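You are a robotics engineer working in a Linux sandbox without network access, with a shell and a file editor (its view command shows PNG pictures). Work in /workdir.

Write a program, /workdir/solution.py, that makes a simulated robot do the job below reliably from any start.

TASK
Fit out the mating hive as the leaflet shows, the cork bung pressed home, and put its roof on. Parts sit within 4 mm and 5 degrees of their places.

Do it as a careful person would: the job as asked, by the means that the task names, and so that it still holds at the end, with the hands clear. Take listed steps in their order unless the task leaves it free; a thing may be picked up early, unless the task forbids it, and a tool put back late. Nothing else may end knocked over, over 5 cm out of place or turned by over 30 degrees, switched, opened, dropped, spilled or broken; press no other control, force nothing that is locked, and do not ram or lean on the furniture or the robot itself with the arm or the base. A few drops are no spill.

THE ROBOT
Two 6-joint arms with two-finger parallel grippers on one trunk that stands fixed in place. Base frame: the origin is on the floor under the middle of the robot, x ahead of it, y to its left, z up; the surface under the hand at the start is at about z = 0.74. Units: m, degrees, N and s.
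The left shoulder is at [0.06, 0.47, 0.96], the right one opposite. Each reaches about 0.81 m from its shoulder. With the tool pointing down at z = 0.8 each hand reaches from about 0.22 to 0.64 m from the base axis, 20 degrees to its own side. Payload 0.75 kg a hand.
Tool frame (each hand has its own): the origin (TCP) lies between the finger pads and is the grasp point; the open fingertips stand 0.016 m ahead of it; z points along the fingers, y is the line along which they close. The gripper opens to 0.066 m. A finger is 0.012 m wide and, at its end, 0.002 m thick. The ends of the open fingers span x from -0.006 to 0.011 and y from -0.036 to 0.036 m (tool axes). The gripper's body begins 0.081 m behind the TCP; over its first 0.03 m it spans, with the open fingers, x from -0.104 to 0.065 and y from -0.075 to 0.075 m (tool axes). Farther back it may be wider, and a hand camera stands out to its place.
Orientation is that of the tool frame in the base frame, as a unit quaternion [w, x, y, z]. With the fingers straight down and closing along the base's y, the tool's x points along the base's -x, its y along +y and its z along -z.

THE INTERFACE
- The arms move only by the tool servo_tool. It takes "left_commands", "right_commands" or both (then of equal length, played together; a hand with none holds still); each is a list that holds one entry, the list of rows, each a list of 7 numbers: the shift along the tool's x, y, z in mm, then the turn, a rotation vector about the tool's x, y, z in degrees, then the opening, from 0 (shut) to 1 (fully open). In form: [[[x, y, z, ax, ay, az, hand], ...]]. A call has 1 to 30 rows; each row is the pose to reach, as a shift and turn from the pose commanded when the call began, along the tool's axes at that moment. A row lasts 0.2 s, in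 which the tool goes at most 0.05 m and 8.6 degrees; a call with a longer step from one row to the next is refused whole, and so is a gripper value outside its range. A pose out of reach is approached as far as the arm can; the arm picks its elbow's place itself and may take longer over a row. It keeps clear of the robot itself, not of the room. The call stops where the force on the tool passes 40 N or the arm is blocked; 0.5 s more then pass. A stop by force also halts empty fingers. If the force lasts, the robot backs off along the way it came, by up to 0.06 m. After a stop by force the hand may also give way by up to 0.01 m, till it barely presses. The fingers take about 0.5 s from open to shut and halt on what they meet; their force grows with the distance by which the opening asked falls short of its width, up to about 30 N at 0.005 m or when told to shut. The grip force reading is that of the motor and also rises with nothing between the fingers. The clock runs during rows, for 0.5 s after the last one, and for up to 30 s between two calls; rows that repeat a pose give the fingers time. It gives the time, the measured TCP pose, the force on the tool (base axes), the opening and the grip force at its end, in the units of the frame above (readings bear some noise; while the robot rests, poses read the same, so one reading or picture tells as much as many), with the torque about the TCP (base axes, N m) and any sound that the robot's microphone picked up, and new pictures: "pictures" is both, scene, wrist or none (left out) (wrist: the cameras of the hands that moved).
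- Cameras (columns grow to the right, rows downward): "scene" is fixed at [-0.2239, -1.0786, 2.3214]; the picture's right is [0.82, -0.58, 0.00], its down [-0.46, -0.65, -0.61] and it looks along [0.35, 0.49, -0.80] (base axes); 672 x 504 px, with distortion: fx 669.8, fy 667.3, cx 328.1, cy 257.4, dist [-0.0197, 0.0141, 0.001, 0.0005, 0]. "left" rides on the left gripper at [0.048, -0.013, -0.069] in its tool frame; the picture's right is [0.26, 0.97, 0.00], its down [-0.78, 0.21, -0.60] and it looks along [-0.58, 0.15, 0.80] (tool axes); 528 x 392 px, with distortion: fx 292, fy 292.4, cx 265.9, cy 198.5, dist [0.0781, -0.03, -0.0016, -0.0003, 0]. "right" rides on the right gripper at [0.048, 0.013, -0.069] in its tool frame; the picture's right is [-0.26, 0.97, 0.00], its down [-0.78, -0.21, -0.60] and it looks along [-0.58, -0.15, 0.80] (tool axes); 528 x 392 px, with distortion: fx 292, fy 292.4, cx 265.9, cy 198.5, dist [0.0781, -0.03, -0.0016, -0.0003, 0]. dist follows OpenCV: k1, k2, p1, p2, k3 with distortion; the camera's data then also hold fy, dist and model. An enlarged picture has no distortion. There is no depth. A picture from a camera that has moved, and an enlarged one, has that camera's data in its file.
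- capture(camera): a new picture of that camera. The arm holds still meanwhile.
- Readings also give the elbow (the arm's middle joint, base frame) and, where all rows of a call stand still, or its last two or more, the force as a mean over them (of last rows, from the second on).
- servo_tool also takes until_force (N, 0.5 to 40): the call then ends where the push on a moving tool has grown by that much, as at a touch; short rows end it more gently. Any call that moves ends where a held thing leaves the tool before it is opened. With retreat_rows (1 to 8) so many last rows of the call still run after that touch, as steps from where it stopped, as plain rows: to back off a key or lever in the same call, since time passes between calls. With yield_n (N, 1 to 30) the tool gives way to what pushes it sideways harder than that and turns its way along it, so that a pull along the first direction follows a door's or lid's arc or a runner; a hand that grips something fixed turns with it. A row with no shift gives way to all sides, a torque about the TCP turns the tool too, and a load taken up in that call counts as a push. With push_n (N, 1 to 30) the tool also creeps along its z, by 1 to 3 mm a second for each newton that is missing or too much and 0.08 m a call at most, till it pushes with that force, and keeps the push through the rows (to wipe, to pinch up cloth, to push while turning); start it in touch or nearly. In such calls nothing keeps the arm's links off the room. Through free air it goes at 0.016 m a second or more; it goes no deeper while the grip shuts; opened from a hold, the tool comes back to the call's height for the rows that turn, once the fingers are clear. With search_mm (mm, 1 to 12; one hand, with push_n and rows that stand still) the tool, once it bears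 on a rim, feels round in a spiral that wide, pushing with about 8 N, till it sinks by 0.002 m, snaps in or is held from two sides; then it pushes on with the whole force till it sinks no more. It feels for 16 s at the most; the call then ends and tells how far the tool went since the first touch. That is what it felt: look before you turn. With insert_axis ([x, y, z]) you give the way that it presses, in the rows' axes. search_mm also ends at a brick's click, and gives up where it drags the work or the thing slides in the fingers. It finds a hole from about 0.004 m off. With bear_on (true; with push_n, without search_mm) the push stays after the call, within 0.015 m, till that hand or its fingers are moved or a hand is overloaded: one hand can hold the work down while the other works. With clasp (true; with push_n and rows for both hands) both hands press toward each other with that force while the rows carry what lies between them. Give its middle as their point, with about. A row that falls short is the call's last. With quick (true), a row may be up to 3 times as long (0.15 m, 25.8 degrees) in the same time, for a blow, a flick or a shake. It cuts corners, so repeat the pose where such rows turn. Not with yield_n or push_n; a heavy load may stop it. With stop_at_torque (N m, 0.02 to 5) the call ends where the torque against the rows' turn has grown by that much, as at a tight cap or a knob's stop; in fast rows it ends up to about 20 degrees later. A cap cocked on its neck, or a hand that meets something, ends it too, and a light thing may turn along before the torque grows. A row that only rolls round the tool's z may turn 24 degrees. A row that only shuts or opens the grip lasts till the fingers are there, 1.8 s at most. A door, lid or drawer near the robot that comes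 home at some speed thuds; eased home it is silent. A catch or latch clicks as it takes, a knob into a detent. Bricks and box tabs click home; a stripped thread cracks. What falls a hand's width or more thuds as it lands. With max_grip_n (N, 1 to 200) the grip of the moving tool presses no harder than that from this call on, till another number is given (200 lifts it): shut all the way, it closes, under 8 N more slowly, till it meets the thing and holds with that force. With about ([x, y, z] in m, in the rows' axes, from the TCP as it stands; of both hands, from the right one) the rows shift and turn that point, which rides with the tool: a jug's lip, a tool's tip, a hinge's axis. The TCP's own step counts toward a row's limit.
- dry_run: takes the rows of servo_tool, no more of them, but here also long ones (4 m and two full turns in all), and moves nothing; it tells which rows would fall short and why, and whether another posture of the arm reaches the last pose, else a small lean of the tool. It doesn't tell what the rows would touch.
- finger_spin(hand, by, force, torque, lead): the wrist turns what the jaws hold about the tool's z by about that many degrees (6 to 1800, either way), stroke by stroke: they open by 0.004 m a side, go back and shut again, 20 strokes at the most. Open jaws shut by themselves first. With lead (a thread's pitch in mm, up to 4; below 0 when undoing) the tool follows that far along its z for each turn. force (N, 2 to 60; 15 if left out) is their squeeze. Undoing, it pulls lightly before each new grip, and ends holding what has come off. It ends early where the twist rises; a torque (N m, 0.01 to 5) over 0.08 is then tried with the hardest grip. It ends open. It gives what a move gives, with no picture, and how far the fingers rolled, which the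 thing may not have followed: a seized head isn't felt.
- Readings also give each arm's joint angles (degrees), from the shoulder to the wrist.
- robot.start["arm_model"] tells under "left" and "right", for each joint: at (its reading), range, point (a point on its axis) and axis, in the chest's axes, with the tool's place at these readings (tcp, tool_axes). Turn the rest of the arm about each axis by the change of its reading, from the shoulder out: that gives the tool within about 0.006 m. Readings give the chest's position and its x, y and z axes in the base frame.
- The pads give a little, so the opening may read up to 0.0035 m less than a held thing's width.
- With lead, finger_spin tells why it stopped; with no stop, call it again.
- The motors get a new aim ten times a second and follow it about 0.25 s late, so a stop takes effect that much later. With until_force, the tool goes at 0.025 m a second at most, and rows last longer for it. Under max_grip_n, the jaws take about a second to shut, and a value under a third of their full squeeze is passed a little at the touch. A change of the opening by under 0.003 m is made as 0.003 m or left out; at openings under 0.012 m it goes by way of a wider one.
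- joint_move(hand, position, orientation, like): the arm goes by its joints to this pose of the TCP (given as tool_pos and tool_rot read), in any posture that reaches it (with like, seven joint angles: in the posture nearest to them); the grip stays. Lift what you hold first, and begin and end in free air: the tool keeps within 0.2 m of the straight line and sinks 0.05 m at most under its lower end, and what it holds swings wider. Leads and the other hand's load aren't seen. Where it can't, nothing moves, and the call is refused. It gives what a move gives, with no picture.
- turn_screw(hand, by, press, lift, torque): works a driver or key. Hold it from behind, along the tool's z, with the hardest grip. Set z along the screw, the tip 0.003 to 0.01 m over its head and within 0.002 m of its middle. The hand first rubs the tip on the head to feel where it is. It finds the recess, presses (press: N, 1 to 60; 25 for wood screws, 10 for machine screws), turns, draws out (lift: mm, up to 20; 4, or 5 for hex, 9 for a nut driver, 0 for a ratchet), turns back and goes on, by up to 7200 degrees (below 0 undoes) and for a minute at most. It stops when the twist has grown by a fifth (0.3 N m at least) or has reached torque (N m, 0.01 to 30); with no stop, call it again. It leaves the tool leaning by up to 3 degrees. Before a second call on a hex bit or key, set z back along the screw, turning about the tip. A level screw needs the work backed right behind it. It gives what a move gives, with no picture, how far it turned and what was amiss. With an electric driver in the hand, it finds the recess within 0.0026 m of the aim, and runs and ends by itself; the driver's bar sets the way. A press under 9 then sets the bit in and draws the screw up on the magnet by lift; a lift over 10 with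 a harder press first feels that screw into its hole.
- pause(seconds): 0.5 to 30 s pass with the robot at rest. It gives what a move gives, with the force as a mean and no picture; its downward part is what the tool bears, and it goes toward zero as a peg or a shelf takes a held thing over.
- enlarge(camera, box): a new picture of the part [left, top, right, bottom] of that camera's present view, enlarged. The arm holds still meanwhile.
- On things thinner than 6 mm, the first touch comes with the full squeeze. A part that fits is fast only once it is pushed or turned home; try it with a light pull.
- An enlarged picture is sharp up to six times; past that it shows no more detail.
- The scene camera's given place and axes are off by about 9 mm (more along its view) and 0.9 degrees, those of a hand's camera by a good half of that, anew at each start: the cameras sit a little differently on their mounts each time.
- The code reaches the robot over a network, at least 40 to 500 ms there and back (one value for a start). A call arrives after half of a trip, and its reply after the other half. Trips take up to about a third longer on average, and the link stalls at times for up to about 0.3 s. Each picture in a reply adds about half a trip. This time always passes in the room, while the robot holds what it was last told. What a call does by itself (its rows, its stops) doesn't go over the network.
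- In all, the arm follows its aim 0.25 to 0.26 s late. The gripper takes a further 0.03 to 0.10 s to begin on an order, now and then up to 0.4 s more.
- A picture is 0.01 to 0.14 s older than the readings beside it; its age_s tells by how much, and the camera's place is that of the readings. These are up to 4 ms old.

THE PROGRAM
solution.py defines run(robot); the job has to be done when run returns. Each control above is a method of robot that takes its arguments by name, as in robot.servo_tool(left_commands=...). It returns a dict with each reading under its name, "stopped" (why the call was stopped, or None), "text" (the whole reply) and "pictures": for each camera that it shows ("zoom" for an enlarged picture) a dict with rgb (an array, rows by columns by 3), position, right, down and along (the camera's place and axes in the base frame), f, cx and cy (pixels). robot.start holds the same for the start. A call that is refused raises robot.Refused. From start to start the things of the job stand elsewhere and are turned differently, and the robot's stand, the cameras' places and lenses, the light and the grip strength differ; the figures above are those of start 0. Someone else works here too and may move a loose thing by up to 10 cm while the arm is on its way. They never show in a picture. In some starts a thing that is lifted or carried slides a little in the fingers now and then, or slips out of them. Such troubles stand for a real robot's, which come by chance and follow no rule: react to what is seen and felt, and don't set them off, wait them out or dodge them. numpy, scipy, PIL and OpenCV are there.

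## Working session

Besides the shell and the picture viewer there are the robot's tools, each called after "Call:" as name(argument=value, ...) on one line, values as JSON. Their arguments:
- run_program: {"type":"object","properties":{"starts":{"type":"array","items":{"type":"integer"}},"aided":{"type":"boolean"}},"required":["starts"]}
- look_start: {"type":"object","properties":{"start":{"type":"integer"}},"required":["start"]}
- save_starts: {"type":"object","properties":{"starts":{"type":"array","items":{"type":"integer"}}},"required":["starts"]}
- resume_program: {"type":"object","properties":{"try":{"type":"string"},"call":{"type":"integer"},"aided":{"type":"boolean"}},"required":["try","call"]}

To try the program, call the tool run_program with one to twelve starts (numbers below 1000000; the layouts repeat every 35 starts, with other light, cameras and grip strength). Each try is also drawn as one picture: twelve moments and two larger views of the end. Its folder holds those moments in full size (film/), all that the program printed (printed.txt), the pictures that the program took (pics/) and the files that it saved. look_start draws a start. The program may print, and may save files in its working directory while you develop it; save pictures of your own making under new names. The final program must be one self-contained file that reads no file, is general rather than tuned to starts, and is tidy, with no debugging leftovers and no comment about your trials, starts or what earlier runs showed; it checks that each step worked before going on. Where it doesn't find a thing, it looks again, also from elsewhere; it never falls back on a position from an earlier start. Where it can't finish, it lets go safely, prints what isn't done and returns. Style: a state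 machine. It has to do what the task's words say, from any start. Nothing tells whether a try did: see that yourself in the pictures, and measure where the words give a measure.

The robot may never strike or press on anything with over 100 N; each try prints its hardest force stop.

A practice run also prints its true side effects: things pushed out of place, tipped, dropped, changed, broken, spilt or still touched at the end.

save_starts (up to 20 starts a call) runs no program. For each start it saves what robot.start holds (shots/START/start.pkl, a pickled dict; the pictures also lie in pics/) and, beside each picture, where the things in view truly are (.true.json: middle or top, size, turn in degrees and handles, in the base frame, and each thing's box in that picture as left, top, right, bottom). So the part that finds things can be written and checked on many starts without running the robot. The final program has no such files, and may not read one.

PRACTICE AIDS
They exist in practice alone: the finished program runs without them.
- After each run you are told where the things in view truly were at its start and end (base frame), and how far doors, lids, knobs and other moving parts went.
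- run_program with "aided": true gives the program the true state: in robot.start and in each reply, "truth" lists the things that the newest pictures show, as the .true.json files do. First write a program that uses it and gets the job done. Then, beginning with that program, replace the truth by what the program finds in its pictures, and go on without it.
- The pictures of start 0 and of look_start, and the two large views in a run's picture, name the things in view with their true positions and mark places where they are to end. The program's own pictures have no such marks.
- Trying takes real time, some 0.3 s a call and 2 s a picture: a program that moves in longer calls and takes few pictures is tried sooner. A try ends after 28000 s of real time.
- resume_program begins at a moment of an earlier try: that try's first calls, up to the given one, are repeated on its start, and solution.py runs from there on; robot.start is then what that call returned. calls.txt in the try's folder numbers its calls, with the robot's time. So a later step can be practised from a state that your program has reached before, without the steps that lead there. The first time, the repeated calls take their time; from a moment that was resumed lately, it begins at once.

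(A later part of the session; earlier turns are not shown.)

```bash
cd /workdir; cat src/h_find.py src/d_belief.py; cat build.py off.sh; cat dev/hooks.py
```

```text
# ---------------------------------------------------------------------------------------- finding

class Chart:
    """A picture redrawn as seen from straight above, for any height over the bench."""
    RIM = 45

    def __init__(self, view, camera, screens, area, step):
        self.view, self.step, self.levels, self.wood = view, step, {}, view.wood()
        self.x, self.y = np.meshgrid(*(np.arange(low - self.RIM * step, high + self.RIM * step, step) for low, high in area))
        self.back, free = inv(camera), np.ones(view.rgb.shape[:2], np.uint8)
        for shape, M in screens:
            for corners, _ in shape.solids:
                points = apply(M, corners)
                if points[:, 2].max() > 20:
                    cv2.fillConvexPoly(free, cv2.convexHull(np.clip(view.pixels(points), -9000, 9000).astype(np.int32)), 0)
        self.free = cv2.erode(free, np.ones((5, 5), np.uint8), borderValue=0).astype(np.float32)
        self.rgb = cv2.GaussianBlur(view.rgb.astype(np.float32), (0, 0), 0.35 * step * view.focal / (camera[2, 3] - BENCH))

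    def moved(self, camera):
        """What takes a pose in the chart to where it is, now that the camera is believed to be here."""
        return camera @ self.back

    def layer(self, height, key):
        """For one height: where the view is free, the edginess in a direction (0 to 7), or the likeness to a paint."""
        if height not in self.levels:
            uv = self.view.pixels(apply(self.back, np.dstack([self.x, self.y, np.full(self.x.shape, BENCH + height)])))
            flat, free = View(View.read(self.rgb, uv)), View.read(self.free, uv)
            flat.faint = 0.02
            self.levels[height] = {'free': free, 'tint': flat.tones - self.wood, **{k: free * b for k, b in enumerate(flat.bins())}}
        level = self.levels[height]
        if key not in level:
            level[key] = level['free'] * likeness(level['tint'], key)
        return level[key]

    def mean(self, points, keys):
        """The mean of these layers at the points, for every shift of the points over the chart."""
        rows, columns = np.array(self.x.shape) - 2 * self.RIM
        total, free = np.zeros((2, rows, columns), np.float32)
        heights = np.round((points[:, 2] - BENCH) / (4 * self.step)) * 4 * self.step
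        for (u, v), height, key in zip(np.round(points[:, :2] / self.step).astype(int) + self.RIM, heights, keys):
            total += self.layer(height, key)[v:v + rows, u:u + columns]
            free += self.layer(height, 'free')[v:v + rows, u:u + columns]
        return total / np.maximum(free, 0.7 * len(points))

    def candidates(self, shape, rest, span):
        """The merits and poses of the likeliest places of a shape that lies on the bench at a heading within the span."""
        T = on_bench(shape, rest, 0, 0, 0)
        eyes = apply(inv(T), [(0, 0, 9000), (3000, 0, 9000), (-3000, 0, 9000), (0, 3000, 9000), (0, -3000, 9000)])
        index = shape.showing(eyes[0])
        outside = (shape.points + shape.n1 + shape.n2)[index]
        covered = np.any([shape.hides(outside, eye) for eye in eyes[1:]], 0)
        index = index[~covered & (np.abs(shape.tangents[index] @ T[2, :3]) < 0.75)]
        run, spots = np.cumsum(shape.lengths[index]), shape.spots()
        index = index[np.searchsorted(run, np.linspace(0, run[-1], 60, endpoint=False))]
        headings, merits = np.arange(0, span, np.degrees(3 * self.step / shape.radius)), []
        for heading in headings:
            T = on_bench(shape, rest, 0, 0, heading)
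            tangents = shape.tangents[index] @ T[:3, :3].T
            directions = np.round(np.arctan2(tangents[:, 0], -tangents[:, 1]) * 8 / np.pi).astype(int) % 8
            merits.append(self.mean(apply(T, shape.points[index]), directions)
                          + 0.3 * sum(self.mean(apply(T, points), [paint] * len(points)) for paint, points in spots.items()))
        best, facing = np.max(merits, 0), np.argmax(merits, 0)
        x, y = (a[self.RIM:-self.RIM, self.RIM:-self.RIM] for a in (self.x, self.y))
        return [(best.flat[k], on_bench(shape, rest, x.flat[k], y.flat[k], headings[facing.flat[k]])) for k in peaks(best, 6)]


class Finder:
    """Finds things whose places are not known, in pictures from above."""
    BENCH_AREA = (240, 800), (-850, 680)
    STATIONS = (-620, 400, 130, -370, -120)
    ROUNDS = ((520, 440, 0, 0), (400, 340, 25, 0.02), (620, 380, -25, 0.04),   # x, distance, heading, lenience
              (460, 400, -30, 0.04), (660, 340, 25, 0.06), (340, 360, -10, 0.06))
    SURE = {'box': 0.53, 'stand': 0.53, 'roof': 0.64, 'crown board': 0.58, 'block': 0.56, 'slide': 0.54, 'cork': 0.46}

    def __init__(self, cell, eyes):
        self.cell, self.eyes = cell, eyes

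    def missing(self):
        """The things that are not known and stand in nothing else, the largest first."""
        return sorted((thing for thing in self.cell.things if not (thing.site or thing.holder)), key=lambda thing: -thing.shape.radius)

    def wanted(self):
        """The missing things that the job cannot do without."""
        return [thing for thing in self.missing() if thing not in (self.cell.block, self.cell.stand) or self.cell.contents(thing)]

    def assembly(self, thing):
        """The shape of a thing together with what rests in it."""
        inside = [part for part in self.cell.things if part.parent is thing]
        solids = [(apply(part.local, corners), paint) for part in inside for corners, paint in part.shape.solids]
        return Shape(thing.shape.solids + solids, thing.shape.marks, 4) if inside else thing.shape

    def try_at(self, name, view, shape, T, size):
        """The match of a shape near a pose, if it is well in view and of the right colour; and first its merit."""
        M, screens = inv(self.eyes.cameras[name].pose) @ T, self.eyes.screens(name)
        covariance = spread_in(inv(T) @ shift(*apply(T, shape.middle)[0]), size * np.array([1, 1, 1.5]), size * np.array([0.8, 0.8, 1]))
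        match = view.match(shape, M, covariance, screens)
        if match:
            share = len(view.samples(shape, match.pose, screens)) / len(shape.showing(inv(match.pose)[:3, 3]))
            spots = {paint: apply(match.pose, points) for paint, points in shape.spots().items()}
            spots = {paint: points[~hidden(points, np.zeros(3), screens)] for paint, points in spots.items()}
            colours = [view.painted(points, paint) if len(points) else 0 for paint, points in spots.items()]
            if share > (0.55 if shape.radius > 60 else 0.75) and max(colours) > 0.1:
                return match.score + 0.2 * sum(colours), match
        return 0, None

    def spot(self, name, chart, thing, lenience):
        """Search a chart for a thing, and enlarge the best candidate. Tell whether the thing is there."""
        shape, camera, needed = self.assembly(thing), self.eyes.cameras[name], self.SURE.get(thing.name, 0.5) - lenience
        candidates = []
        for rest in thing.lies:
            folds = len(thing.kind.symmetry) if abs(rest[2, 2]) > 0.99 else 1
            candidates += chart.candidates(shape, rest, 360 / folds if folds < 3 else 1)
        least = 0.2 if thing is self.cell.stand and self.cell.fitted else 0.33      # as the stand empties, it is wood on wood
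        tries = [chart.moved(camera.pose) @ T for merit, T in sorted(candidates, key=lambda c: -c[0]) if merit > least]
        tries = [T for T in tries if clearance(apply(T, shape.middle), 0.0, self.cell.bodies()) > 3][:4]
        if thing.shape.radius > 70 and len(thing.kind.symmetry) == 1:
            tries += [T @ turn('z', 180) for T in tries[:2]]
        _, match = max((self.try_at(name, chart.view, shape, T, chart.step + 1) for T in tries), key=lambda t: t[0], default=(0, None))
        if match and match.score > needed - 0.08:
            view = self.eyes.shoot(name, apply(match.pose, shape.corners), 15)
            tries = [(camera.pose @ match.pose, 1.5)] + [(T, 3) for T in lookalikes(thing, camera.pose @ match.pose)]
            _, match = max((self.try_at(name, view, shape, *each) for each in tries), key=lambda t: t[0])
            if match and match.score > needed:
                thing.rest(Site(None, settled(thing, camera.pose @ match.pose), ()), 60)
                self.eyes.accept(name, thing, shape, match)
                if thing is self.cell.stand:
                    self.sort_bars(name, view)
                return True
        return False

    def scan(self, name, x, y, reach, lenience):
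        """Take a picture; follow the big things in it or give them up, and search this part of it for the missing ones."""
        view, camera, charts, absent = self.eyes.shoot(name), self.eyes.cameras[name], {}, set()
        for thing in self.cell.on_bench():
            if thing.shape.radius > 60 and thing.vagueness(camera) < 15:
                in_view = view.shows(apply(thing.seen_from(camera)[0], thing.shape.probes)).mean() > 0.55
                if in_view and self.eyes.follow(name, view, thing) is False:
                    thing.forget()
        area = [np.clip((middle - reach, middle + reach), *limits) for middle, limits in zip((x, y), self.BENCH_AREA)]
        for thing in self.missing():
            step = 4.0 if thing.shape.radius > 75 else 1.8
            if step not in charts:
                charts[step] = Chart(view, camera.pose, self.eyes.screens(name), area, step)
            if thing.name not in absent and not self.spot(name, charts[step], thing, lenience):
                absent.add(thing.name)
        self.cell.bound_room()

    def look_down(self, x, y, distance, heading, lenience):
        arm = self.cell.arms[int(y < 0)]
        arm = arm.other if arm.held else arm
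        self.eyes.overlook(arm, np.array([x, y, BENCH]), distance, heading)
        if not arm.calibrated:
            self.eyes.calibrate(arm)
        self.scan(arm.side, x, y, 0.7 * distance, lenience)

    def comb(self, near):
        """Look for the missing things, first near this point, then all over the bench and from other sides."""
        views = [(x, y, *rest) for x, *rest in self.ROUNDS for y in self.STATIONS]
        nearby = [] if near is None else [(*near[:2], *rest) for _, *rest in self.ROUNDS[:2]]
        for k, view in enumerate(nearby + views):
            if self.wanted() or self.missing() and k < (len(nearby) or len(views) / 2):
                with suppress(Stuck):
                    self.look_down(*view)

    def sort_bars(self, name, view):
        """Tell the excluder from the frames beside it in the stand by its red bar."""
        hanging = [thing for thing in self.cell.parts if thing.parent is self.cell.stand]
        if len(hanging) == len(STAND_SLOTS):
            back, bar = inv(self.eyes.cameras[name].pose), np.c_[np.zeros(9), np.arange(-40, 41, 10), np.zeros(9)]
            sites = sorted((thing.site for thing in hanging), key=lambda site: -view.painted(apply(back @ site.pose, bar), 'red'))
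            for thing, site in zip(hanging, sites):
                thing.rest(site, 0.8)

    def search(self, near=None):
        """Find the missing things. The stand and the slide are easily misread, so they get a second look from straight above."""
        doubtful = [thing for thing in self.missing() if thing.name in ('stand', 'slide')]
        self.comb(near)
        for thing in doubtful:
            if thing.known:
                thing.forget()
                self.comb(apply(thing.pose, thing.shape.middle)[0])

    def agreed(self):
        """Whether the cameras of both hands see the box where it is believed to be."""
        box = self.cell.box
        for arm in self.cell.arms if box.known else ():
            with suppress(Stuck):
                self.eyes.overlook(arm, apply(box.pose, box.shape.middle)[0], 400)
                if self.eyes.look(arm.side, box) is False:
                    return False
        return True


def lookalikes(thing, T):
    """The other ways in which a flat thing may lie at the same spot: on its other face, or end for end."""
    if len(thing.kind.rests) == 1 or len(thing.kind.symmetry) > 1:
        return []
    (x, y, _), heading = apply(T, thing.shape.middle)[0], np.degrees(np.arctan2(T[1, 0], T[0, 0]))
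    poses = [on_bench(thing.shape, rest, x, y, heading + flip) for rest in thing.lies for flip in (0, 180)]
    return [other for other in poses if apart(other, T)[1] > 12]


def settled(thing, T):
    """The pose nearest to T in which the thing lies on the bench."""
    up = UP if T[2, 2] > 0.96 else T[2, :3]
    axis = np.cross(T[:3, :3] @ up, UP)
    rotation = pose(rotation=Rotation.from_rotvec(axis).as_matrix() @ T[:3, :3])
    return on_bench(thing.shape, rotation, *apply(T, thing.shape.middle)[0, :2], 0)


# ----------------------------------------------------------------------------------------- belief

class Belief:
    """A Kalman filter over small corrections to a tree of poses."""
    SIZE = 200

    def __init__(self):
        self.covariance, self.nodes = np.zeros((self.SIZE, self.SIZE)), []

    def enrol(self, node, covariance):
        start = self.nodes[-1].slot.stop if self.nodes else 0
        node.belief, node.slot, node.prior = self, slice(start, start + len(covariance)), covariance
        self.nodes.append(node)
        node.reset()

    def correct(self, node, camera, match, noise):
        """Take in a match of the node as the camera sees it, which bears this further noise."""
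        J, P, total = node.seen_from(camera)[1], self.covariance, np.zeros(self.SIZE)
        gain = P @ J.T @ np.linalg.inv(np.eye(6) + match.information @ (J @ P @ J.T + noise))
        for _ in range(3):
            off = log6(inv(camera.pose @ match.pose) @ node.pose) - J @ total
            step = gain @ (match.pull - match.information @ off) - total
            total += step
            for each in self.nodes:
                each.nudge(step[each.slot])
        P -= gain @ match.information @ J @ P
        P[:] = (P + P.T) / 2


class Node:
    """A pose relative to a parent node, or to the base frame."""

    def __init__(self, belief, parent, local, covariance):
        self.parent, self.nominal = parent, local
        belief.enrol(self, covariance)

    def reset(self):
        self.local = self.nominal
        self.loosen(self.prior, keep=0)

    @property
    def pose(self):
        return self.parent.pose @ self.local if self.parent else self.local

    def sensitivity(self):
        return np.eye(6)

    def nudge(self, step):
        self.local = self.local @ exp6(step)

    def jacobian(self):
        J = adjoint(inv(self.local)) @ self.parent.jacobian() if self.parent else np.zeros((6, Belief.SIZE))
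        J[:, self.slot] += self.sensitivity()
        return J

    def seen_from(self, other):
        """This pose in the other node's frame, with its Jacobian."""
        if other is None:
            return self.pose, self.jacobian()
        M = inv(other.pose) @ self.pose
        return M, self.jacobian() - adjoint(inv(M)) @ other.jacobian()

    def doubt(self, other):
        J = self.seen_from(other)[1]
        return J @ self.belief.covariance @ J.T

    def vagueness(self, other):
        return np.sqrt(np.trace(self.doubt(other)[:3, :3]))

    def loosen(self, covariance, keep=1.0):
        P = self.belief.covariance
        P[self.slot] *= keep
        P[:, self.slot] *= keep
        P[self.slot, self.slot] += covariance


def spread_in(frame, length, angle):
    """Like spread, with the deviations along and about the axes of a frame other than the twist's own."""
    return adjoint(frame) @ spread(length, angle) @ adjoint(frame).T


class Site(namedtuple('Site', 'base local gates')):
    """A place for a thing, in another thing or else in the base frame.

    The gates are the heights over it at which the thing, on its way down, enters something narrow."""

    @property
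    def pose(self):
        return self.base.pose @ self.local if self.base else self.local

    @property
    def bases(self):
        return [self.base] + self.base.bases if self.base else []

    @property
    def rise(self):
        return max(self.gates, default=20) + 12


class Thing(Node):
    def __init__(self, belief, name, kind):
        super().__init__(belief, None, EYE4, np.zeros((6, 6)))
        self.name, self.kind, self.shape = name, kind, kind.shape
        self.site = self.holder = None
        self.missed = False         # by the latest picture that should have shown it
        self.lifted = False         # at some time, so that it may have fallen
        self.sightline = np.zeros(3)    # along which that picture was taken

    @property
    def known(self):
        return bool(self.holder or self.site and (not self.site.base or self.site.base.known))

    @property
    def bases(self):
        """What the thing rests in, what that rests in, and so on."""
        return self.site.bases if self.site else []

    @property
    def whereabouts(self):
        return self.site._replace(local=self.local) if self.site else Site(None, self.pose, ())

    @property
    def lies(self):
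        """The ways in which the thing may lie on the bench."""
        return self.kind.rests + self.kind.slants + self.kind.falls * self.lifted

    def play(self, size):
        """Covariance of a slip in the fingers, or of a push where the thing rests, of about this size."""
        if self.holder:
            return spread_in(inv(self.local) @ PINCH, size * np.array([1, 0.2, 1]), size * np.array([0.4, 1.5, 0.4]))
        lift = min(size, 5) * (0.6 if self.site.base or self.pose[2, 2] < 0.99 else 0.05)
        return spread_in(pose(rotation=self.pose[:3, :3].T), (size, size, lift), (lift, lift, size))

    def rest(self, site, size):
        self.site, self.holder, self.missed = site, None, False
        self.parent, self.local = site.base, site.local
        self.loosen(self.play(size), keep=0)

    def forget(self):
        self.local = self.pose
        self.site = self.holder = self.parent = None

    def hold(self, arm, grip):
        self.site, self.holder = None, arm
        self.parent, self.local = arm.tool, inv(grip.tool)
        self.loosen(self.play(1.5), keep=0)
"""build.py [hooks files...] : src/*.py (+hooks) -> solution.py ; always also dev/hive.py (no hooks)"""
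import sys,glob
src=''.join(open(f).read() for f in sorted(glob.glob('/workdir/src/[a-z]_*.py')))
open('/workdir/dev/hive.py','w').write(src)
if len(sys.argv)>1:
    extra=''.join('\n\n'+open(f).read() for f in sys.argv[1:] if f!='final')
    open('/workdir/solution.py','w').write(src+extra)
    print('solution.py',(src+extra).count('\n'),'lines')
#!/bin/bash
# off.sh : build dev/offline_solution.py (with the truth cheat), leaving solution.py as the hooks build
python3 build.py dev/truth.py dev/hooks.py dev/aided.py >/dev/null && cp solution.py dev/offline_solution.py && python3 build.py dev/truth.py dev/hooks.py
# ======== development hooks (not part of the final program)
import pickle, time, traceback
np.set_printoptions(precision=1, suppress=True, linewidth=200)
LOG, PICS, TRUTH, DEV = [], [], {}, {}
def log(*a):
    LOG.append('%4d %6.1f ' % (DEV.get('calls', 0), DEV.get('time', 0)) + ' '.join(str(x) for x in a))
def deg6(t): return np.r_[t[:3], np.degrees(t[3:])]
class Spy:
    def __init__(self, robot):
        self._r, self.start, self.Refused = robot, robot.start, robot.Refused
        self.note(robot.start)
    def note(self, r):
        if r.get('truth'):
            DEV['truth'] = r['truth']; DEV.setdefault('history', []).append((DEV.get('calls', 0), r['truth']))
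            names = {t['name'] for t in r['truth']}
            for n in names: TRUTH[n] = [t for t in r['truth'] if t['name'] == n] + [t for t in TRUTH.get(n, [])[sum(t['name'] == n for t in r['truth']):]]
        DEV['time'] = r.get('time_s', DEV.get('time', 0)); DEV['reply'] = r
        if 'left_tool_pos' in r: DEV['move'] = r
    def __getattr__(self, name):
        def call(**k):
            DEV['calls'] = DEV.get('calls', 0) + 1
            r = getattr(self._r, name)(**k); self.note(r)
            if r.get('stopped'): log('STOPPED', name, r['stopped'])
            for line in str(r.get('text', '')).splitlines():
                if any(w in line.lower() for w in ('sound', 'heard', 'short', 'slid', 'left the')): log('TEXT', line[:200])
            return r
        return call
def truth_error(thing):
    c = [true_pose(t) for t in DEV.get('truth', []) if NAMES.get(t['name']) == thing.name]
    if not c: return ''
    m = lambda T: apply(T, CENTRE[thing.name])[0]
    T = min(c, key=lambda T: norm(m(T) - m(thing.pose)))
    t = [t for t in DEV['truth'] if NAMES.get(t['name']) == thing.name and np.allclose(true_pose(t), T)][0]
    return 'vs truth %s tilt %s/%.0f' % (m(thing.pose) - m(T), t['tilt'], np.degrees(np.arccos(np.clip(thing.pose[2, 2], -1, 1))))
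def overlay(view, items, label):
    if not PICS or PICS[-1]['view'] is not view:
        if PICS: PICS[-1]['view'] = None
        PICS.append(dict(view=view, jpg=cv2.imencode('.jpg', np.ascontiguousarray(view.rgb[..., ::-1]).astype(np.uint8), [1, 93])[1], focal=view.focal, centre=view.centre, dots=[], label=[], call=DEV.get('calls'), fits=[]))
    PICS[-1]['dots'] += items; PICS[-1]['label'].append(label)
_follow, _match = Eyes.follow, View.match
def match(self, shape, M, covariance, bodies):
    m = _match(self, shape, M, covariance, bodies); DEV.setdefault('scores', []).append('%.2f/%.0f' % (m.score, surprise(M, m.pose, covariance)) if m else '-'); DEV['match'] = m
    return m
def follow(self, name, view, thing):
    cam = self.cameras[name]; before = thing.seen_from(cam)[0]; doubt = thing.doubt(cam); DEV['scores'] = []
    r = _follow(self, name, view, thing); M = thing.seen_from(cam)[0]
    index = view.samples(thing.shape, M, self.screens(name, thing))
    overlay(view, [(view.pixels(apply(M, thing.shape.points[index])).astype(np.float16), r)], '%s %s' % (thing.name, DEV['scores']))
    PICS[-1]['fits'].append(dict(name=thing.name, before=before, after=M, doubt=doubt, camera=name, C=cam.pose, result=r, others=[(t.name, t.pose) for t in self.cell.things if t.known and t is not thing], arms=[(a.q, a.opening, a.tool.pose) for a in self.cell.arms]))
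    log('  pic', len(PICS) - 1, name, thing.name, r, *DEV['scores'], 'len %.0f' % thing.shape.lengths[index].sum(), 'moved', deg6(log6(inv(before) @ M)), truth_error(thing))
    return r
Eyes.follow, View.match = follow, match
def traced(cls, name, text=None):
    f = getattr(cls, name)
    def g(self, *a, **k):
        t = time.process_time(); r = f(self, *a, **k)
        if text: log(text(self, r, *a), '(%.1fs)' % (time.process_time() - t) if time.process_time() - t > 2 else '')
        return r
    g.__name__ = name; setattr(cls, name, g)
def lean(g): return np.degrees(np.arccos(-g.tool[2, 2]))
def show(legs):
    f = lambda l: '%s%d>%s' % (l.arm.side[0].upper(), round(lean(l.grip)), 'air' if l.site.gates is None else l.site.base.name if l.site.base else '(%d,%d)' % tuple(l.site.local[:2, 3]))
    return ' '.join(map(f, legs)) if legs else 'NONE'
traced(Planner, 'plan', lambda s, r, thing, goals: 'PLAN %s %.1f %s' % (thing.name, r[0], show(r[1])))
traced(Arm, 'settle', lambda s, r, T, *a: '    settle %s miss %.1f' % (s.side, s.miss(T)))
traced(Arm, 'swing', lambda s, r, p, *a: '    swing %s off %s' % (s.side, s.q - p[-1]))
traced(Arm, 'set_jaws', lambda s, r, o, *a: '    jaws %s %.0f -> %.1f force %s' % (s.side, o, s.opening, DEV['move'][s.side + '_finger_force']))
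traced(Eyes, 'calibrate', lambda s, r, arm: 'calibrate %s %s %s %s' % (arm.side, arm.calibrated, DEV['scores'][-3:], deg6(log6(inv(arm.mount) @ arm.camera.local))))
traced(Job, 'lower', lambda s, r, arm, h, *a: '  lower %.1f height %.1f at %s' % (h, s.height(), deg6(log6(inv(s.site.pose) @ s.thing.pose))))
traced(Job, 'enter', lambda s, r, arm, g, *a: '  gate %.1f %s height %.1f at %s' % (g, r, s.height(), deg6(log6(inv(s.site.pose) @ s.thing.pose))))
traced(Job, 'check_hold', lambda s, r, arm: '  in hand %s' % deg6(log6(inv(PINCH) @ arm.held.local @ arm.grip.tool @ PINCH)))
traced(Stager, 'better_place', lambda s, r, u: 'STAGE %s' % ((r[0][:2, 3], [t.name for t in r[1]]) if r else None,))
traced(Arm, 'push', lambda s, r, f: '  push %s at %s force %s' % (f, deg6(log6(inv(DEV['job'].site.pose) @ DEV['job'].thing.pose)), DEV['move'][s.side + '_wrist_force']) )
def true_off(thing, site):
    if not site.base: return ''
    root = site.bases[-1]; rel = inv(root.pose) @ site.pose
    R = [true_pose(t) for t in TRUTH.get({v: k for k, v in NAMES.items()}[root.name], [])]
    c = [t for t in DEV.get('truth', []) if NAMES.get(t['name']) == thing.name]
    if not R or not c: return ''
    R = min((R[0] @ h for h in HALF_TURN), key=lambda R: apart(R, root.pose)[1]); want = apply(R @ rel, CENTRE[thing.name])[0]
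    t = min(c, key=lambda t: norm(np.array(t['centre']) * 1000 - want)); W = R @ rel
    return 'TRUE %s tilt %s yaw %.0f' % ((np.array(t['centre']) * 1000 - want) @ R[:3, :3], t['tilt'], (t['yaw'] - np.degrees(np.arctan2(W[1, 0], W[0, 0])) + 90) % 180 - 90)
traced(Job, 'verify', lambda s, r: 'RELEASED %s off %s %s' % (s.thing.name, deg6(log6(inv(s.site.pose) @ s.thing.pose)), true_off(s.thing, s.site)))
Thing.__repr__ = lambda s: s.name
_try_at, _spot = Finder.try_at, Finder.spot
def try_at(self, name, view, shape, T, size):
    r = _try_at(self, name, view, shape, T, size)
    if r[1] and (size < 2 or r[1].score > 0.45):
        ok = r[1].score > self.SURE.get(DEV['sought'].name, 0.5)
        overlay(view, [(view.pixels(apply(r[1].pose, shape.points[view.samples(shape, r[1].pose, self.eyes.screens(name))])).astype(np.float16), ok)], '%s %.2f' % (DEV['sought'].name[:5], r[1].score))
        if size < 2: log('  pic', len(PICS) - 1, name, 'try', DEV['sought'].name, '%.2f %.2f' % (r[0], r[1].score), apply(self.eyes.cameras[name].pose @ r[1].pose, shape.middle)[0])
    return r
def spot(self, name, chart, thing, lenience):
    DEV['sought'] = thing; r = _spot(self, name, chart, thing, lenience)
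    if r: log('FOUND', thing.name, thing.pose[:3, 3], truth_error(thing))
    return r
Finder.try_at, Finder.spot = try_at, spot
traced(Finder, 'look_down', lambda s, r, *a: 'look_down %s missing %s' % (np.array(a), s.missing()))
def stated(name):
    f = getattr(Job, name)
    def g(self, *a):
        log('==', name, self.thing.name if self.thing else '', *a, repr(self.trouble)[:150] if name == 'recover' else ''); return f(self, *a)
    setattr(Job, name, g)
for _n in ('reach', 'grasp', 'drag', 'carry', 'insert', 'shelve', 'release', 'recover', 'seek', 'give_up', 'finish', 'let_go', 'start_over', 'survey'): stated(_n)
def run(robot):
    job = None
    try:
        job = Job(Spy(robot)); DEV['job'] = job
        DEV.get('main', Job.run)(job)
    except BaseException:
        log(traceback.format_exc()); print(traceback.format_exc()[-300:])
    finally:
        for p in PICS: p['view'] = None
        open('log.txt', 'w').write('\n'.join(LOG)); pickle.dump(dict(pics=PICS, data=DEV.get('data'), history=DEV.get('history')), open('log.pkl', 'wb'))
        print('fitted', len(job.cell.fitted) if job else None, 'troubles', job.troubles if job else None, 'calls', DEV.get('calls'), 'cpu %.0f' % time.process_time())
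```

```bash
cd /workdir; ./off.sh; python3 -m pyflakes dev/hive.py 2>&1 | head; cd dev; (OMP_NUM_THREADS=1 timeout 500 python3 offline.py 8 > /tmp/o8.txt 2>&1 &  OMP_NUM_THREADS=1 timeout 500 python3 offline.py 3 > /tmp/o3.txt 2>&1; wait); tail -3 /tmp/o8.txt /tmp/o3.txt
```

```text
solution.py 2311 lines
python3.13: No module named pyflakes
tail: option used in invalid context -- 3
```

```bash
cd /workdir; for f in /tmp/o8.txt /tmp/o3.txt; do tail -n 4 $f; done
```

```text
The hive is fitted out and roofed.
fitted 12 troubles 0 calls 276 cpu 89
8 635.4999999999994
The hive is fitted out and roofed.
fitted 12 troubles 0 calls 265 cpu 69
3 599.7999999999989
```

```bash
cd /workdir; rm -rf /tmp/src_027; cp -r src /tmp/src_027; tail -5 solution.py; grep -c drops solution.py
```

```text
        log(traceback.format_exc()); print(traceback.format_exc()[-300:])
    finally:
        for p in PICS: p['view'] = None
        open('log.txt', 'w').write('\n'.join(LOG)); pickle.dump(dict(pics=PICS, data=DEV.get('data'), history=DEV.get('history')), open('log.pkl', 'wb'))
        print('fitted', len(job.cell.fitted) if job else None, 'troubles', job.troubles if job else None, 'calls', DEV.get('calls'), 'cpu %.0f' % time.process_time())
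0
```

Call:
run_program(starts=[351,353,355,357,358,360,362,364,366,367,369,378])

```text
start 351: the program ran to its end; ended at 1615 s after 769 calls; force stops 0; side effects: none; picture: runs/027_start351/film.png
truly, at the start (base frame, m): hive box middle [0.55, -0.15, 0.805], turned 175.0 degrees; comb frame middle [0.501, 0.163, 0.814], turned -113.0 degrees; comb frame middle [0.482, 0.117, 0.814], turned -113.0 degrees; comb frame middle [0.463, 0.071, 0.814], turned -113.0 degrees; queen excluder middle [0.444, 0.025, 0.809], turned -113.0 degrees; syrup feeder middle [0.354, -0.18, 0.762], turned -180.0 degrees; feeder float middle [0.453, -0.607, 0.758], turned -138.0 degrees; feeder float middle [0.469, -0.358, 0.758], turned -96.0 degrees; entrance slide middle [0.348, -0.371, 0.744], turned 168.0 degrees; crown board middle [0.52, 0.398, 0.752], turned 60.0 degrees; queen cage middle [0.525, -0.498, 0.773], turned 161.0 degrees; hive roof middle [0.65, -0.437, 0.771], turned -86.0 degrees; cork bung middle [0.336, 0.02, 0.751], turned 8.0 degrees; frame stand middle [0.473, 0.094, 0.802], turned -113.0 degrees
truly, at the end (base frame, m): hive box middle [0.439, -0.365, 0.805], turned 174.0 degrees; entrance slide middle [0.49, -0.301, 0.796], turned 174.0 degrees; crown board middle [0.438, -0.38, 0.877], turned 174.0 degrees; hive roof middle [0.438, -0.379, 0.892], turned -6.0 degrees; cork bung middle [0.371, -0.373, 0.876], turned -163.0 degrees; slotted block middle [0.405, -0.505, 0.757], turned -90.0 degrees
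The hive is fitted out and roofed.
fitted 12 troubles 0 calls 769 cpu 520

start 353: the program ran to its end; ended at 1649 s after 780 calls; force stops 0; side effects: none; picture: runs/027_start353/film.png
truly, at the start (base frame, m): hive box middle [0.48, -0.016, 0.805], turned -88.0 degrees; comb frame middle [0.481, 0.292, 0.814], turned -92.0 degrees; comb frame middle [0.479, 0.242, 0.814], turned -92.0 degrees; comb frame middle [0.477, 0.192, 0.814], turned -92.0 degrees; queen excluder middle [0.475, 0.142, 0.809], turned -92.0 degrees; syrup feeder middle [0.321, -0.117, 0.762], turned -176.0 degrees; feeder float middle [0.472, -0.235, 0.758], turned -99.0 degrees; feeder float middle [0.373, -0.291, 0.758], turned -109.0 degrees; entrance slide middle [0.406, -0.365, 0.765], turned 5.0 degrees; crown board middle [0.451, 0.439, 0.752], turned -10.0 degrees; queen cage middle [0.638, -0.102, 0.773], turned 44.0 degrees; hive roof middle [0.617, -0.453, 0.771], turned -116.0 degrees; cork bung middle [0.584, -0.209, 0.751], turned -44.0 degrees; frame stand middle [0.478, 0.217, 0.802], turned -92.0 degrees; slotted block middle [0.372, -0.403, 0.757], turned -87.0 degrees
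truly, at the end (base frame, m): hive box middle [0.481, -0.013, 0.805], turned -89.0 degrees; comb frame middle [0.494, 0.066, 0.814], turned -89.0 degrees; syrup feeder middle [0.499, -0.081, 0.84], turned -89.0 degrees; feeder float middle [0.472, -0.081, 0.84], turned 57.0 degrees; entrance slide middle [0.411, 0.03, 0.796], turned -89.0 degrees; crown board middle [0.497, -0.013, 0.877], turned -89.0 degrees; queen cage middle [0.496, 0.049, 0.854], turned -19.0 degrees; hive roof middle [0.496, -0.011, 0.892], turned -89.0 degrees; slotted block middle [0.368, -0.402, 0.757], turned -90.0 degrees
The hive is fitted out and roofed.
fitted 12 troubles 1 calls 780 cpu 446

start 355: the program ran to its end; ended at 1801 s after 974 calls; force stops 1, the hardest at 42 N; side effects: none; picture: runs/027_start355/film.png
truly, at the start (base frame, m): hive box middle [0.424, -0.165, 0.805], turned -90.0 degrees; comb frame middle [0.488, 0.164, 0.814], turned -82.0 degrees; comb frame middle [0.496, 0.114, 0.814], turned -82.0 degrees; comb frame middle [0.503, 0.065, 0.814], turned -82.0 degrees; queen excluder middle [0.51, 0.015, 0.809], turned -82.0 degrees; syrup feeder middle [0.367, -0.339, 0.762], turned -116.0 degrees; feeder float middle [0.311, -0.434, 0.758], turned -83.0 degrees; feeder float middle [0.52, -0.385, 0.758], turned -101.0 degrees; entrance slide middle [0.626, -0.328, 0.744], turned -150.0 degrees; crown board middle [0.546, 0.326, 0.752], turned 160.0 degrees; queen cage middle [0.379, -0.455, 0.773], turned -64.0 degrees; hive roof middle [0.614, -0.596, 0.771], turned 95.0 degrees; cork bung middle [0.551, -0.204, 0.751], turned -135.0 degrees; frame stand middle [0.499, 0.089, 0.802], turned -82.0 degrees; slotted block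 middle [0.355, -0.555, 0.757], turned -90.0 degrees
truly, at the end (base frame, m): hive box middle [0.42, -0.161, 0.805], turned -92.0 degrees; entrance slide middle [0.353, -0.115, 0.796], turned -92.0 degrees; crown board middle [0.435, -0.161, 0.877], turned -92.0 degrees; hive roof middle [0.437, -0.162, 0.892], turned -92.0 degrees; slotted block middle [0.355, -0.555, 0.757], turned -90.0 degrees
The hive is fitted out and roofed.
fitted 12 troubles 1 calls 974 cpu 446

start 357: the program ran to its end; ended at 1359 s after 727 calls; force stops 0; side effects: none; picture: runs/027_start357/film.png
truly, at the start (base frame, m): hive box middle [0.617, -0.295, 0.805], turned 65.0 degrees; comb frame middle [0.465, 0.067, 0.814], turned -67.0 degrees; comb frame middle [0.485, 0.021, 0.814], turned -67.0 degrees; comb frame middle [0.505, -0.025, 0.814], turned -67.0 degrees; queen excluder middle [0.524, -0.071, 0.809], turned -67.0 degrees; syrup feeder middle [0.391, -0.47, 0.762], turned 55.0 degrees; feeder float middle [0.45, -0.242, 0.758], turned -165.0 degrees; feeder float middle [0.412, -0.767, 0.758], turned -75.0 degrees; entrance slide middle [0.317, -0.664, 0.744], turned -158.0 degrees; crown board middle [0.509, 0.299, 0.752], turned -7.0 degrees; queen cage middle [0.407, -0.564, 0.749], turned 6.0 degrees; hive roof middle [0.621, -0.666, 0.771], turned 166.0 degrees; cork bung middle [0.383, -0.156, 0.751], turned -89.0 degrees; frame stand middle [0.495, -0.002, 0.802], turned -67.0 degrees
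truly, at the end (base frame, m): hive box middle [0.491, -0.343, 0.805], turned 66.0 degrees; entrance slide middle [0.536, -0.412, 0.796], turned 66.0 degrees; crown board middle [0.477, -0.336, 0.877], turned 66.0 degrees; hive roof middle [0.479, -0.337, 0.892], turned 66.0 degrees; slotted block middle [0.411, -0.644, 0.757], turned -87.0 degrees
The hive is fitted out and roofed.
fitted 12 troubles 0 calls 727 cpu 371

start 358: the program ran to its end; ended at 1957 s after 896 calls; force stops 1, the hardest at 40 N; side effects: none; picture: runs/027_start358/film.png
truly, at the start (base frame, m): hive box middle [0.478, -0.057, 0.805], turned -91.0 degrees; comb frame middle [0.49, 0.266, 0.814], turned -90.0 degrees; comb frame middle [0.49, 0.216, 0.814], turned -90.0 degrees; comb frame middle [0.49, 0.166, 0.814], turned -90.0 degrees; queen excluder middle [0.49, 0.116, 0.809], turned -90.0 degrees; syrup feeder middle [0.32, -0.25, 0.762], turned -112.0 degrees; feeder float middle [0.312, -0.37, 0.758], turned 134.0 degrees; feeder float middle [0.443, -0.401, 0.758], turned 24.0 degrees; entrance slide middle [0.319, -0.575, 0.753], turned -129.0 degrees; crown board middle [0.383, 0.382, 0.752], turned 3.0 degrees; queen cage middle [0.457, -0.512, 0.773], turned -120.0 degrees; hive roof middle [0.583, -0.352, 0.771], turned 85.0 degrees; cork bung middle [0.347, -0.04, 0.751], turned 79.0 degrees; frame stand middle [0.49, 0.191, 0.802], turned -90.0 degrees; slotted block middle [0.331, -0.465, 0.757], turned -92.0 degrees
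truly, at the end (base frame, m): hive box middle [0.476, -0.057, 0.805], turned -92.0 degrees; comb frame middle [0.495, 0.02, 0.814], turned -92.0 degrees; syrup feeder middle [0.489, -0.126, 0.84], turned -92.0 degrees; feeder float middle [0.461, -0.124, 0.84], turned -140.0 degrees; entrance slide middle [0.409, -0.011, 0.796], turned -92.0 degrees; crown board middle [0.492, -0.058, 0.877], turned -92.0 degrees; hive roof middle [0.49, -0.057, 0.892], turned 88.0 degrees; cork bung middle [0.489, -0.126, 0.876], turned -10.0 degrees; slotted block middle [0.331, -0.465, 0.757], turned -92.0 degrees
The hive is fitted out and roofed.
fitted 12 troubles 2 calls 896 cpu 353

start 360: the program ran to its end; ended at 1802 s after 954 calls; force stops 0; side effects: none; picture: runs/027_start360/film.png
truly, at the start (base frame, m): hive box middle [0.607, -0.073, 0.805], turned 6.0 degrees; comb frame middle [0.504, 0.227, 0.814], turned -113.0 degrees; comb frame middle [0.484, 0.181, 0.814], turned -113.0 degrees; comb frame middle [0.465, 0.135, 0.814], turned -113.0 degrees; queen excluder middle [0.445, 0.089, 0.809], turned -113.0 degrees; syrup feeder middle [0.38, -0.219, 0.762], turned -84.0 degrees; feeder float middle [0.286, -0.301, 0.758], turned -87.0 degrees; feeder float middle [0.392, -0.302, 0.758], turned -80.0 degrees; entrance slide middle [0.419, -0.435, 0.744], turned 21.0 degrees; crown board middle [0.378, 0.421, 0.752], turned -157.0 degrees; queen cage middle [0.603, -0.223, 0.773], turned 54.0 degrees; hive roof middle [0.591, -0.468, 0.771], turned 81.0 degrees; cork bung middle [0.355, -0.13, 0.751], turned -45.0 degrees; frame stand middle [0.474, 0.158, 0.802], turned -113.0 degrees; slotted block middle [0.329, -0.469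, 0.757], turned -103.0 degrees
truly, at the end (base frame, m): hive box middle [0.384, -0.075, 0.805], turned 6.0 degrees; comb frame middle [0.304, -0.068, 0.814], turned -173.0 degrees; syrup feeder middle [0.451, -0.052, 0.84], turned -174.0 degrees; feeder float middle [0.456, -0.079, 0.84], turned -76.0 degrees; entrance slide middle [0.348, -0.148, 0.796], turned 6.0 degrees; crown board middle [0.382, -0.059, 0.877], turned 6.0 degrees; queen cage middle [0.32, -0.065, 0.854], turned 55.0 degrees; hive roof middle [0.381, -0.06, 0.892], turned 7.0 degrees; cork bung middle [0.449, -0.052, 0.876], turned -148.0 degrees; slotted block middle [0.331, -0.47, 0.757], turned -103.0 degrees
The hive is fitted out and roofed.
fitted 12 troubles 0 calls 954 cpu 464

start 362: the program ran to its end; ended at 1373 s after 673 calls; force stops 0; side effects: none; picture: runs/027_start362/film.png
truly, at the start (base frame, m): hive box middle [0.507, -0.019, 0.805], turned -84.0 degrees; comb frame middle [0.397, 0.291, 0.814], turned -93.0 degrees; comb frame middle [0.394, 0.241, 0.814], turned -93.0 degrees; comb frame middle [0.392, 0.191, 0.814], turned -93.0 degrees; queen excluder middle [0.389, 0.141, 0.809], turned -93.0 degrees; syrup feeder middle [0.437, -0.262, 0.762], turned -78.0 degrees; feeder float middle [0.325, -0.3, 0.758], turned 174.0 degrees; feeder float middle [0.589, -0.253, 0.758], turned 147.0 degrees; entrance slide middle [0.341, -0.027, 0.744], turned -157.0 degrees; crown board middle [0.541, 0.454, 0.752], turned 89.0 degrees; queen cage middle [0.314, -0.16, 0.773], turned 16.0 degrees; hive roof middle [0.618, -0.409, 0.771], turned -179.0 degrees; cork bung middle [0.466, -0.167, 0.751], turned 175.0 degrees; frame stand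 middle [0.393, 0.216, 0.802], turned -93.0 degrees; slotted block middle [0.405, -0.405, 0.757], turned -90.0 degrees
truly, at the end (base frame, m): hive box middle [0.506, -0.017, 0.805], turned -84.0 degrees; comb frame middle [0.514, 0.063, 0.814], turned 96.0 degrees; syrup feeder middle [0.529, -0.083, 0.84], turned -84.0 degrees; feeder float middle [0.503, -0.085, 0.84], turned -3.0 degrees; entrance slide middle [0.433, 0.02, 0.796], turned -84.0 degrees; crown board middle [0.522, -0.015, 0.877], turned -84.0 degrees; queen cage middle [0.517, 0.047, 0.854], turned -131.0 degrees; hive roof middle [0.52, -0.016, 0.892], turned 96.0 degrees; slotted block middle [0.405, -0.405, 0.757], turned -90.0 degrees
The hive is fitted out and roofed.
fitted 12 troubles 0 calls 673 cpu 364

start 364: the program ran to its end; ended at 1747 s after 908 calls; force stops 0; side effects: none; picture: runs/027_start364/film.png
truly, at the start (base frame, m): hive box middle [0.57, -0.132, 0.805], turned -4.0 degrees; comb frame middle [0.512, 0.168, 0.814], turned -98.0 degrees; comb frame middle [0.505, 0.118, 0.814], turned -98.0 degrees; comb frame middle [0.498, 0.069, 0.814], turned -98.0 degrees; queen excluder middle [0.491, 0.019, 0.809], turned -98.0 degrees; syrup feeder middle [0.417, -0.34, 0.762], turned 81.0 degrees; feeder float middle [0.306, -0.385, 0.758], turned 113.0 degrees; feeder float middle [0.398, -0.061, 0.758], turned -84.0 degrees; entrance slide middle [0.321, -0.486, 0.744], turned 174.0 degrees; crown board middle [0.495, 0.355, 0.752], turned -82.0 degrees; queen cage middle [0.397, -0.627, 0.773], turned 74.0 degrees; hive roof middle [0.627, -0.387, 0.771], turned 118.0 degrees; cork bung middle [0.448, -0.263, 0.751], turned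 128.0 degrees; frame stand middle [0.501, 0.093, 0.802], turned -98.0 degrees
truly, at the end (base frame, m): hive box middle [0.4, -0.111, 0.805], turned -4.0 degrees; comb frame middle [0.323, -0.092, 0.814], turned 176.0 degrees; entrance slide middle [0.35, -0.177, 0.796], turned -4.0 degrees; crown board middle [0.401, -0.095, 0.877], turned -4.0 degrees; hive roof middle [0.402, -0.096, 0.892], turned -3.0 degrees; cork bung middle [0.469, -0.1, 0.876], turned 167.0 degrees; slotted block middle [0.406, -0.505, 0.757], turned -91.0 degrees
The hive is fitted out and roofed.
fitted 12 troubles 2 calls 908 cpu 442

start 366: the program ran to its end; ended at 1649 s after 864 calls; force stops 0; side effects: none; picture: runs/027_start366/film.png
truly, at the start (base frame, m): hive box middle [0.656, -0.116, 0.805], turned 172.0 degrees; comb frame middle [0.51, 0.179, 0.814], turned -90.0 degrees; comb frame middle [0.51, 0.129, 0.814], turned -90.0 degrees; comb frame middle [0.51, 0.079, 0.814], turned -90.0 degrees; queen excluder middle [0.511, 0.029, 0.809], turned -90.0 degrees; syrup feeder middle [0.489, -0.334, 0.762], turned -88.0 degrees; feeder float middle [0.38, -0.378, 0.758], turned -35.0 degrees; feeder float middle [0.446, -0.213, 0.758], turned 145.0 degrees; entrance slide middle [0.367, -0.478, 0.744], turned 176.0 degrees; crown board middle [0.522, 0.373, 0.752], turned 38.0 degrees; queen cage middle [0.728, -0.29, 0.773], turned 85.0 degrees; hive roof middle [0.669, -0.532, 0.771], turned -69.0 degrees; cork bung middle [0.433, -0.145, 0.751], turned 74.0 degrees; frame stand middle [0.51, 0.104, 0.802], turned -90.0 degrees
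truly, at the end (base frame, m): hive box middle [0.467, -0.264, 0.805], turned 172.0 degrees; entrance slide middle [0.522, -0.202, 0.796], turned 172.0 degrees; crown board middle [0.465, -0.278, 0.877], turned 172.0 degrees; hive roof middle [0.466, -0.278, 0.892], turned -8.0 degrees; slotted block middle [0.452, -0.505, 0.757], turned -90.0 degrees
The hive is fitted out and roofed.
fitted 12 troubles 1 calls 864 cpu 577

start 367: the program ran to its end; ended at 1639 s after 812 calls; force stops 0; side effects: none; picture: runs/027_start367/film.png
truly, at the start (base frame, m): hive box middle [0.544, -0.06, 0.805], turned 163.0 degrees; comb frame middle [0.402, 0.332, 0.814], turned -97.0 degrees; comb frame middle [0.396, 0.282, 0.814], turned -97.0 degrees; comb frame middle [0.39, 0.233, 0.814], turned -97.0 degrees; queen excluder middle [0.384, 0.183, 0.809], turned -97.0 degrees; syrup feeder middle [0.326, -0.159, 0.762], turned 31.0 degrees; feeder float middle [0.361, -0.289, 0.758], turned 136.0 degrees; feeder float middle [0.309, -0.497, 0.758], turned 125.0 degrees; entrance slide middle [0.3, -0.391, 0.764], turned 89.0 degrees; crown board middle [0.542, 0.494, 0.752], turned -169.0 degrees; queen cage middle [0.465, -0.519, 0.773], turned 20.0 degrees; hive roof middle [0.582, -0.315, 0.771], turned 178.0 degrees; cork bung middle [0.535, 0.141, 0.751], turned 104.0 degrees; frame stand middle [0.393, 0.257, 0.802], turned -97.0 degrees; slotted block middle [0.34, -0.397, 0.757], turned -91.0 degrees
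truly, at the end (base frame, m): hive box middle [0.391, -0.009, 0.805], turned 164.0 degrees; entrance slide middle [0.452, 0.045, 0.796], turned 164.0 degrees; crown board middle [0.386, -0.024, 0.877], turned 164.0 degrees; queen cage middle [0.445, -0.042, 0.854], turned -163.0 degrees; hive roof middle [0.387, -0.024, 0.892], turned 164.0 degrees; cork bung middle [0.321, -0.005, 0.876], turned -103.0 degrees; slotted block middle [0.34, -0.397, 0.757], turned -91.0 degrees
The hive is fitted out and roofed.
fitted 12 troubles 1 calls 812 cpu 485

start 369: the program ran to its end; ended at 1341 s after 707 calls; force stops 0; side effects: none; picture: runs/027_start369/film.png
truly, at the start (base frame, m): hive box middle [0.529, -0.025, 0.805], turned 3.0 degrees; comb frame middle [0.559, 0.267, 0.814], turned -86.0 degrees; comb frame middle [0.563, 0.217, 0.814], turned -86.0 degrees; comb frame middle [0.567, 0.168, 0.814], turned -86.0 degrees; queen excluder middle [0.57, 0.118, 0.809], turned -86.0 degrees; syrup feeder middle [0.359, -0.232, 0.762], turned -22.0 degrees; feeder float middle [0.39, -0.549, 0.758], turned 4.0 degrees; feeder float middle [0.457, -0.287, 0.758], turned -93.0 degrees; entrance slide middle [0.569, -0.443, 0.744], turned 77.0 degrees; crown board middle [0.515, 0.421, 0.752], turned 17.0 degrees; queen cage middle [0.449, -0.518, 0.773], turned 109.0 degrees; hive roof middle [0.624, -0.299, 0.771], turned -175.0 degrees; cork bung middle [0.343, -0.059, 0.751], turned -134.0 degrees; slotted block middle [0.405, -0.405, 0.757], turned -90.0 degrees
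truly, at the end (base frame, m): hive box middle [0.426, -0.015, 0.805], turned 2.0 degrees; comb frame middle [0.347, -0.003, 0.814], turned -178.0 degrees; syrup feeder middle [0.494, 0.002, 0.84], turned -178.0 degrees; feeder float middle [0.495, 0.031, 0.84], turned -173.0 degrees; entrance slide middle [0.383, -0.085, 0.796], turned 2.0 degrees; crown board middle [0.426, 0.001, 0.877], turned 2.0 degrees; hive roof middle [0.425, 0.0, 0.892], turned -178.0 degrees; slotted block middle [0.404, -0.405, 0.757], turned -90.0 degrees
The hive is fitted out and roofed.
fitted 12 troubles 1 calls 707 cpu 369

start 378: the program ran to its end; ended at 2261 s after 954 calls; force stops 0; side effects: none; picture: runs/027_start378/film.png
truly, at the start (base frame, m): hive box middle [0.548, 0.02, 0.805], turned 75.0 degrees; comb frame middle [0.567, 0.378, 0.814], turned -103.0 degrees; comb frame middle [0.556, 0.33, 0.814], turned -103.0 degrees; comb frame middle [0.544, 0.281, 0.814], turned -103.0 degrees; queen excluder middle [0.533, 0.232, 0.809], turned -103.0 degrees; syrup feeder middle [0.471, -0.169, 0.762], turned -91.0 degrees; feeder float middle [0.343, -0.244, 0.758], turned 74.0 degrees; feeder float middle [0.374, -0.037, 0.758], turned -34.0 degrees; entrance slide middle [0.387, -0.428, 0.744], turned 48.0 degrees; crown board middle [0.584, 0.534, 0.752], turned 1.0 degrees; queen cage middle [0.317, -0.446, 0.773], turned 39.0 degrees; hive roof middle [0.633, -0.304, 0.771], turned 87.0 degrees; cork bung middle [0.44, -0.243, 0.751], turned 15.0 degrees; frame stand middle [0.55, 0.305, 0.802], turned -103.0 degrees; slotted block middle [0.462, -0.389, 0.757], turned -123.0 degrees
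truly, at the end (base frame, m): hive box middle [0.416, -0.083, 0.805], turned 76.0 degrees; comb frame middle [0.382, -0.155, 0.814], turned 76.0 degrees; entrance slide middle [0.471, -0.143, 0.796], turned 76.0 degrees; crown board middle [0.402, -0.079, 0.877], turned 76.0 degrees; hive roof middle [0.402, -0.079, 0.892], turned 76.0 degrees; slotted block middle [0.463, -0.388, 0.757], turned -123.0 degrees
The hive is fitted out and roofed.
fitted 12 troubles 0 calls 954 cpu 478
```

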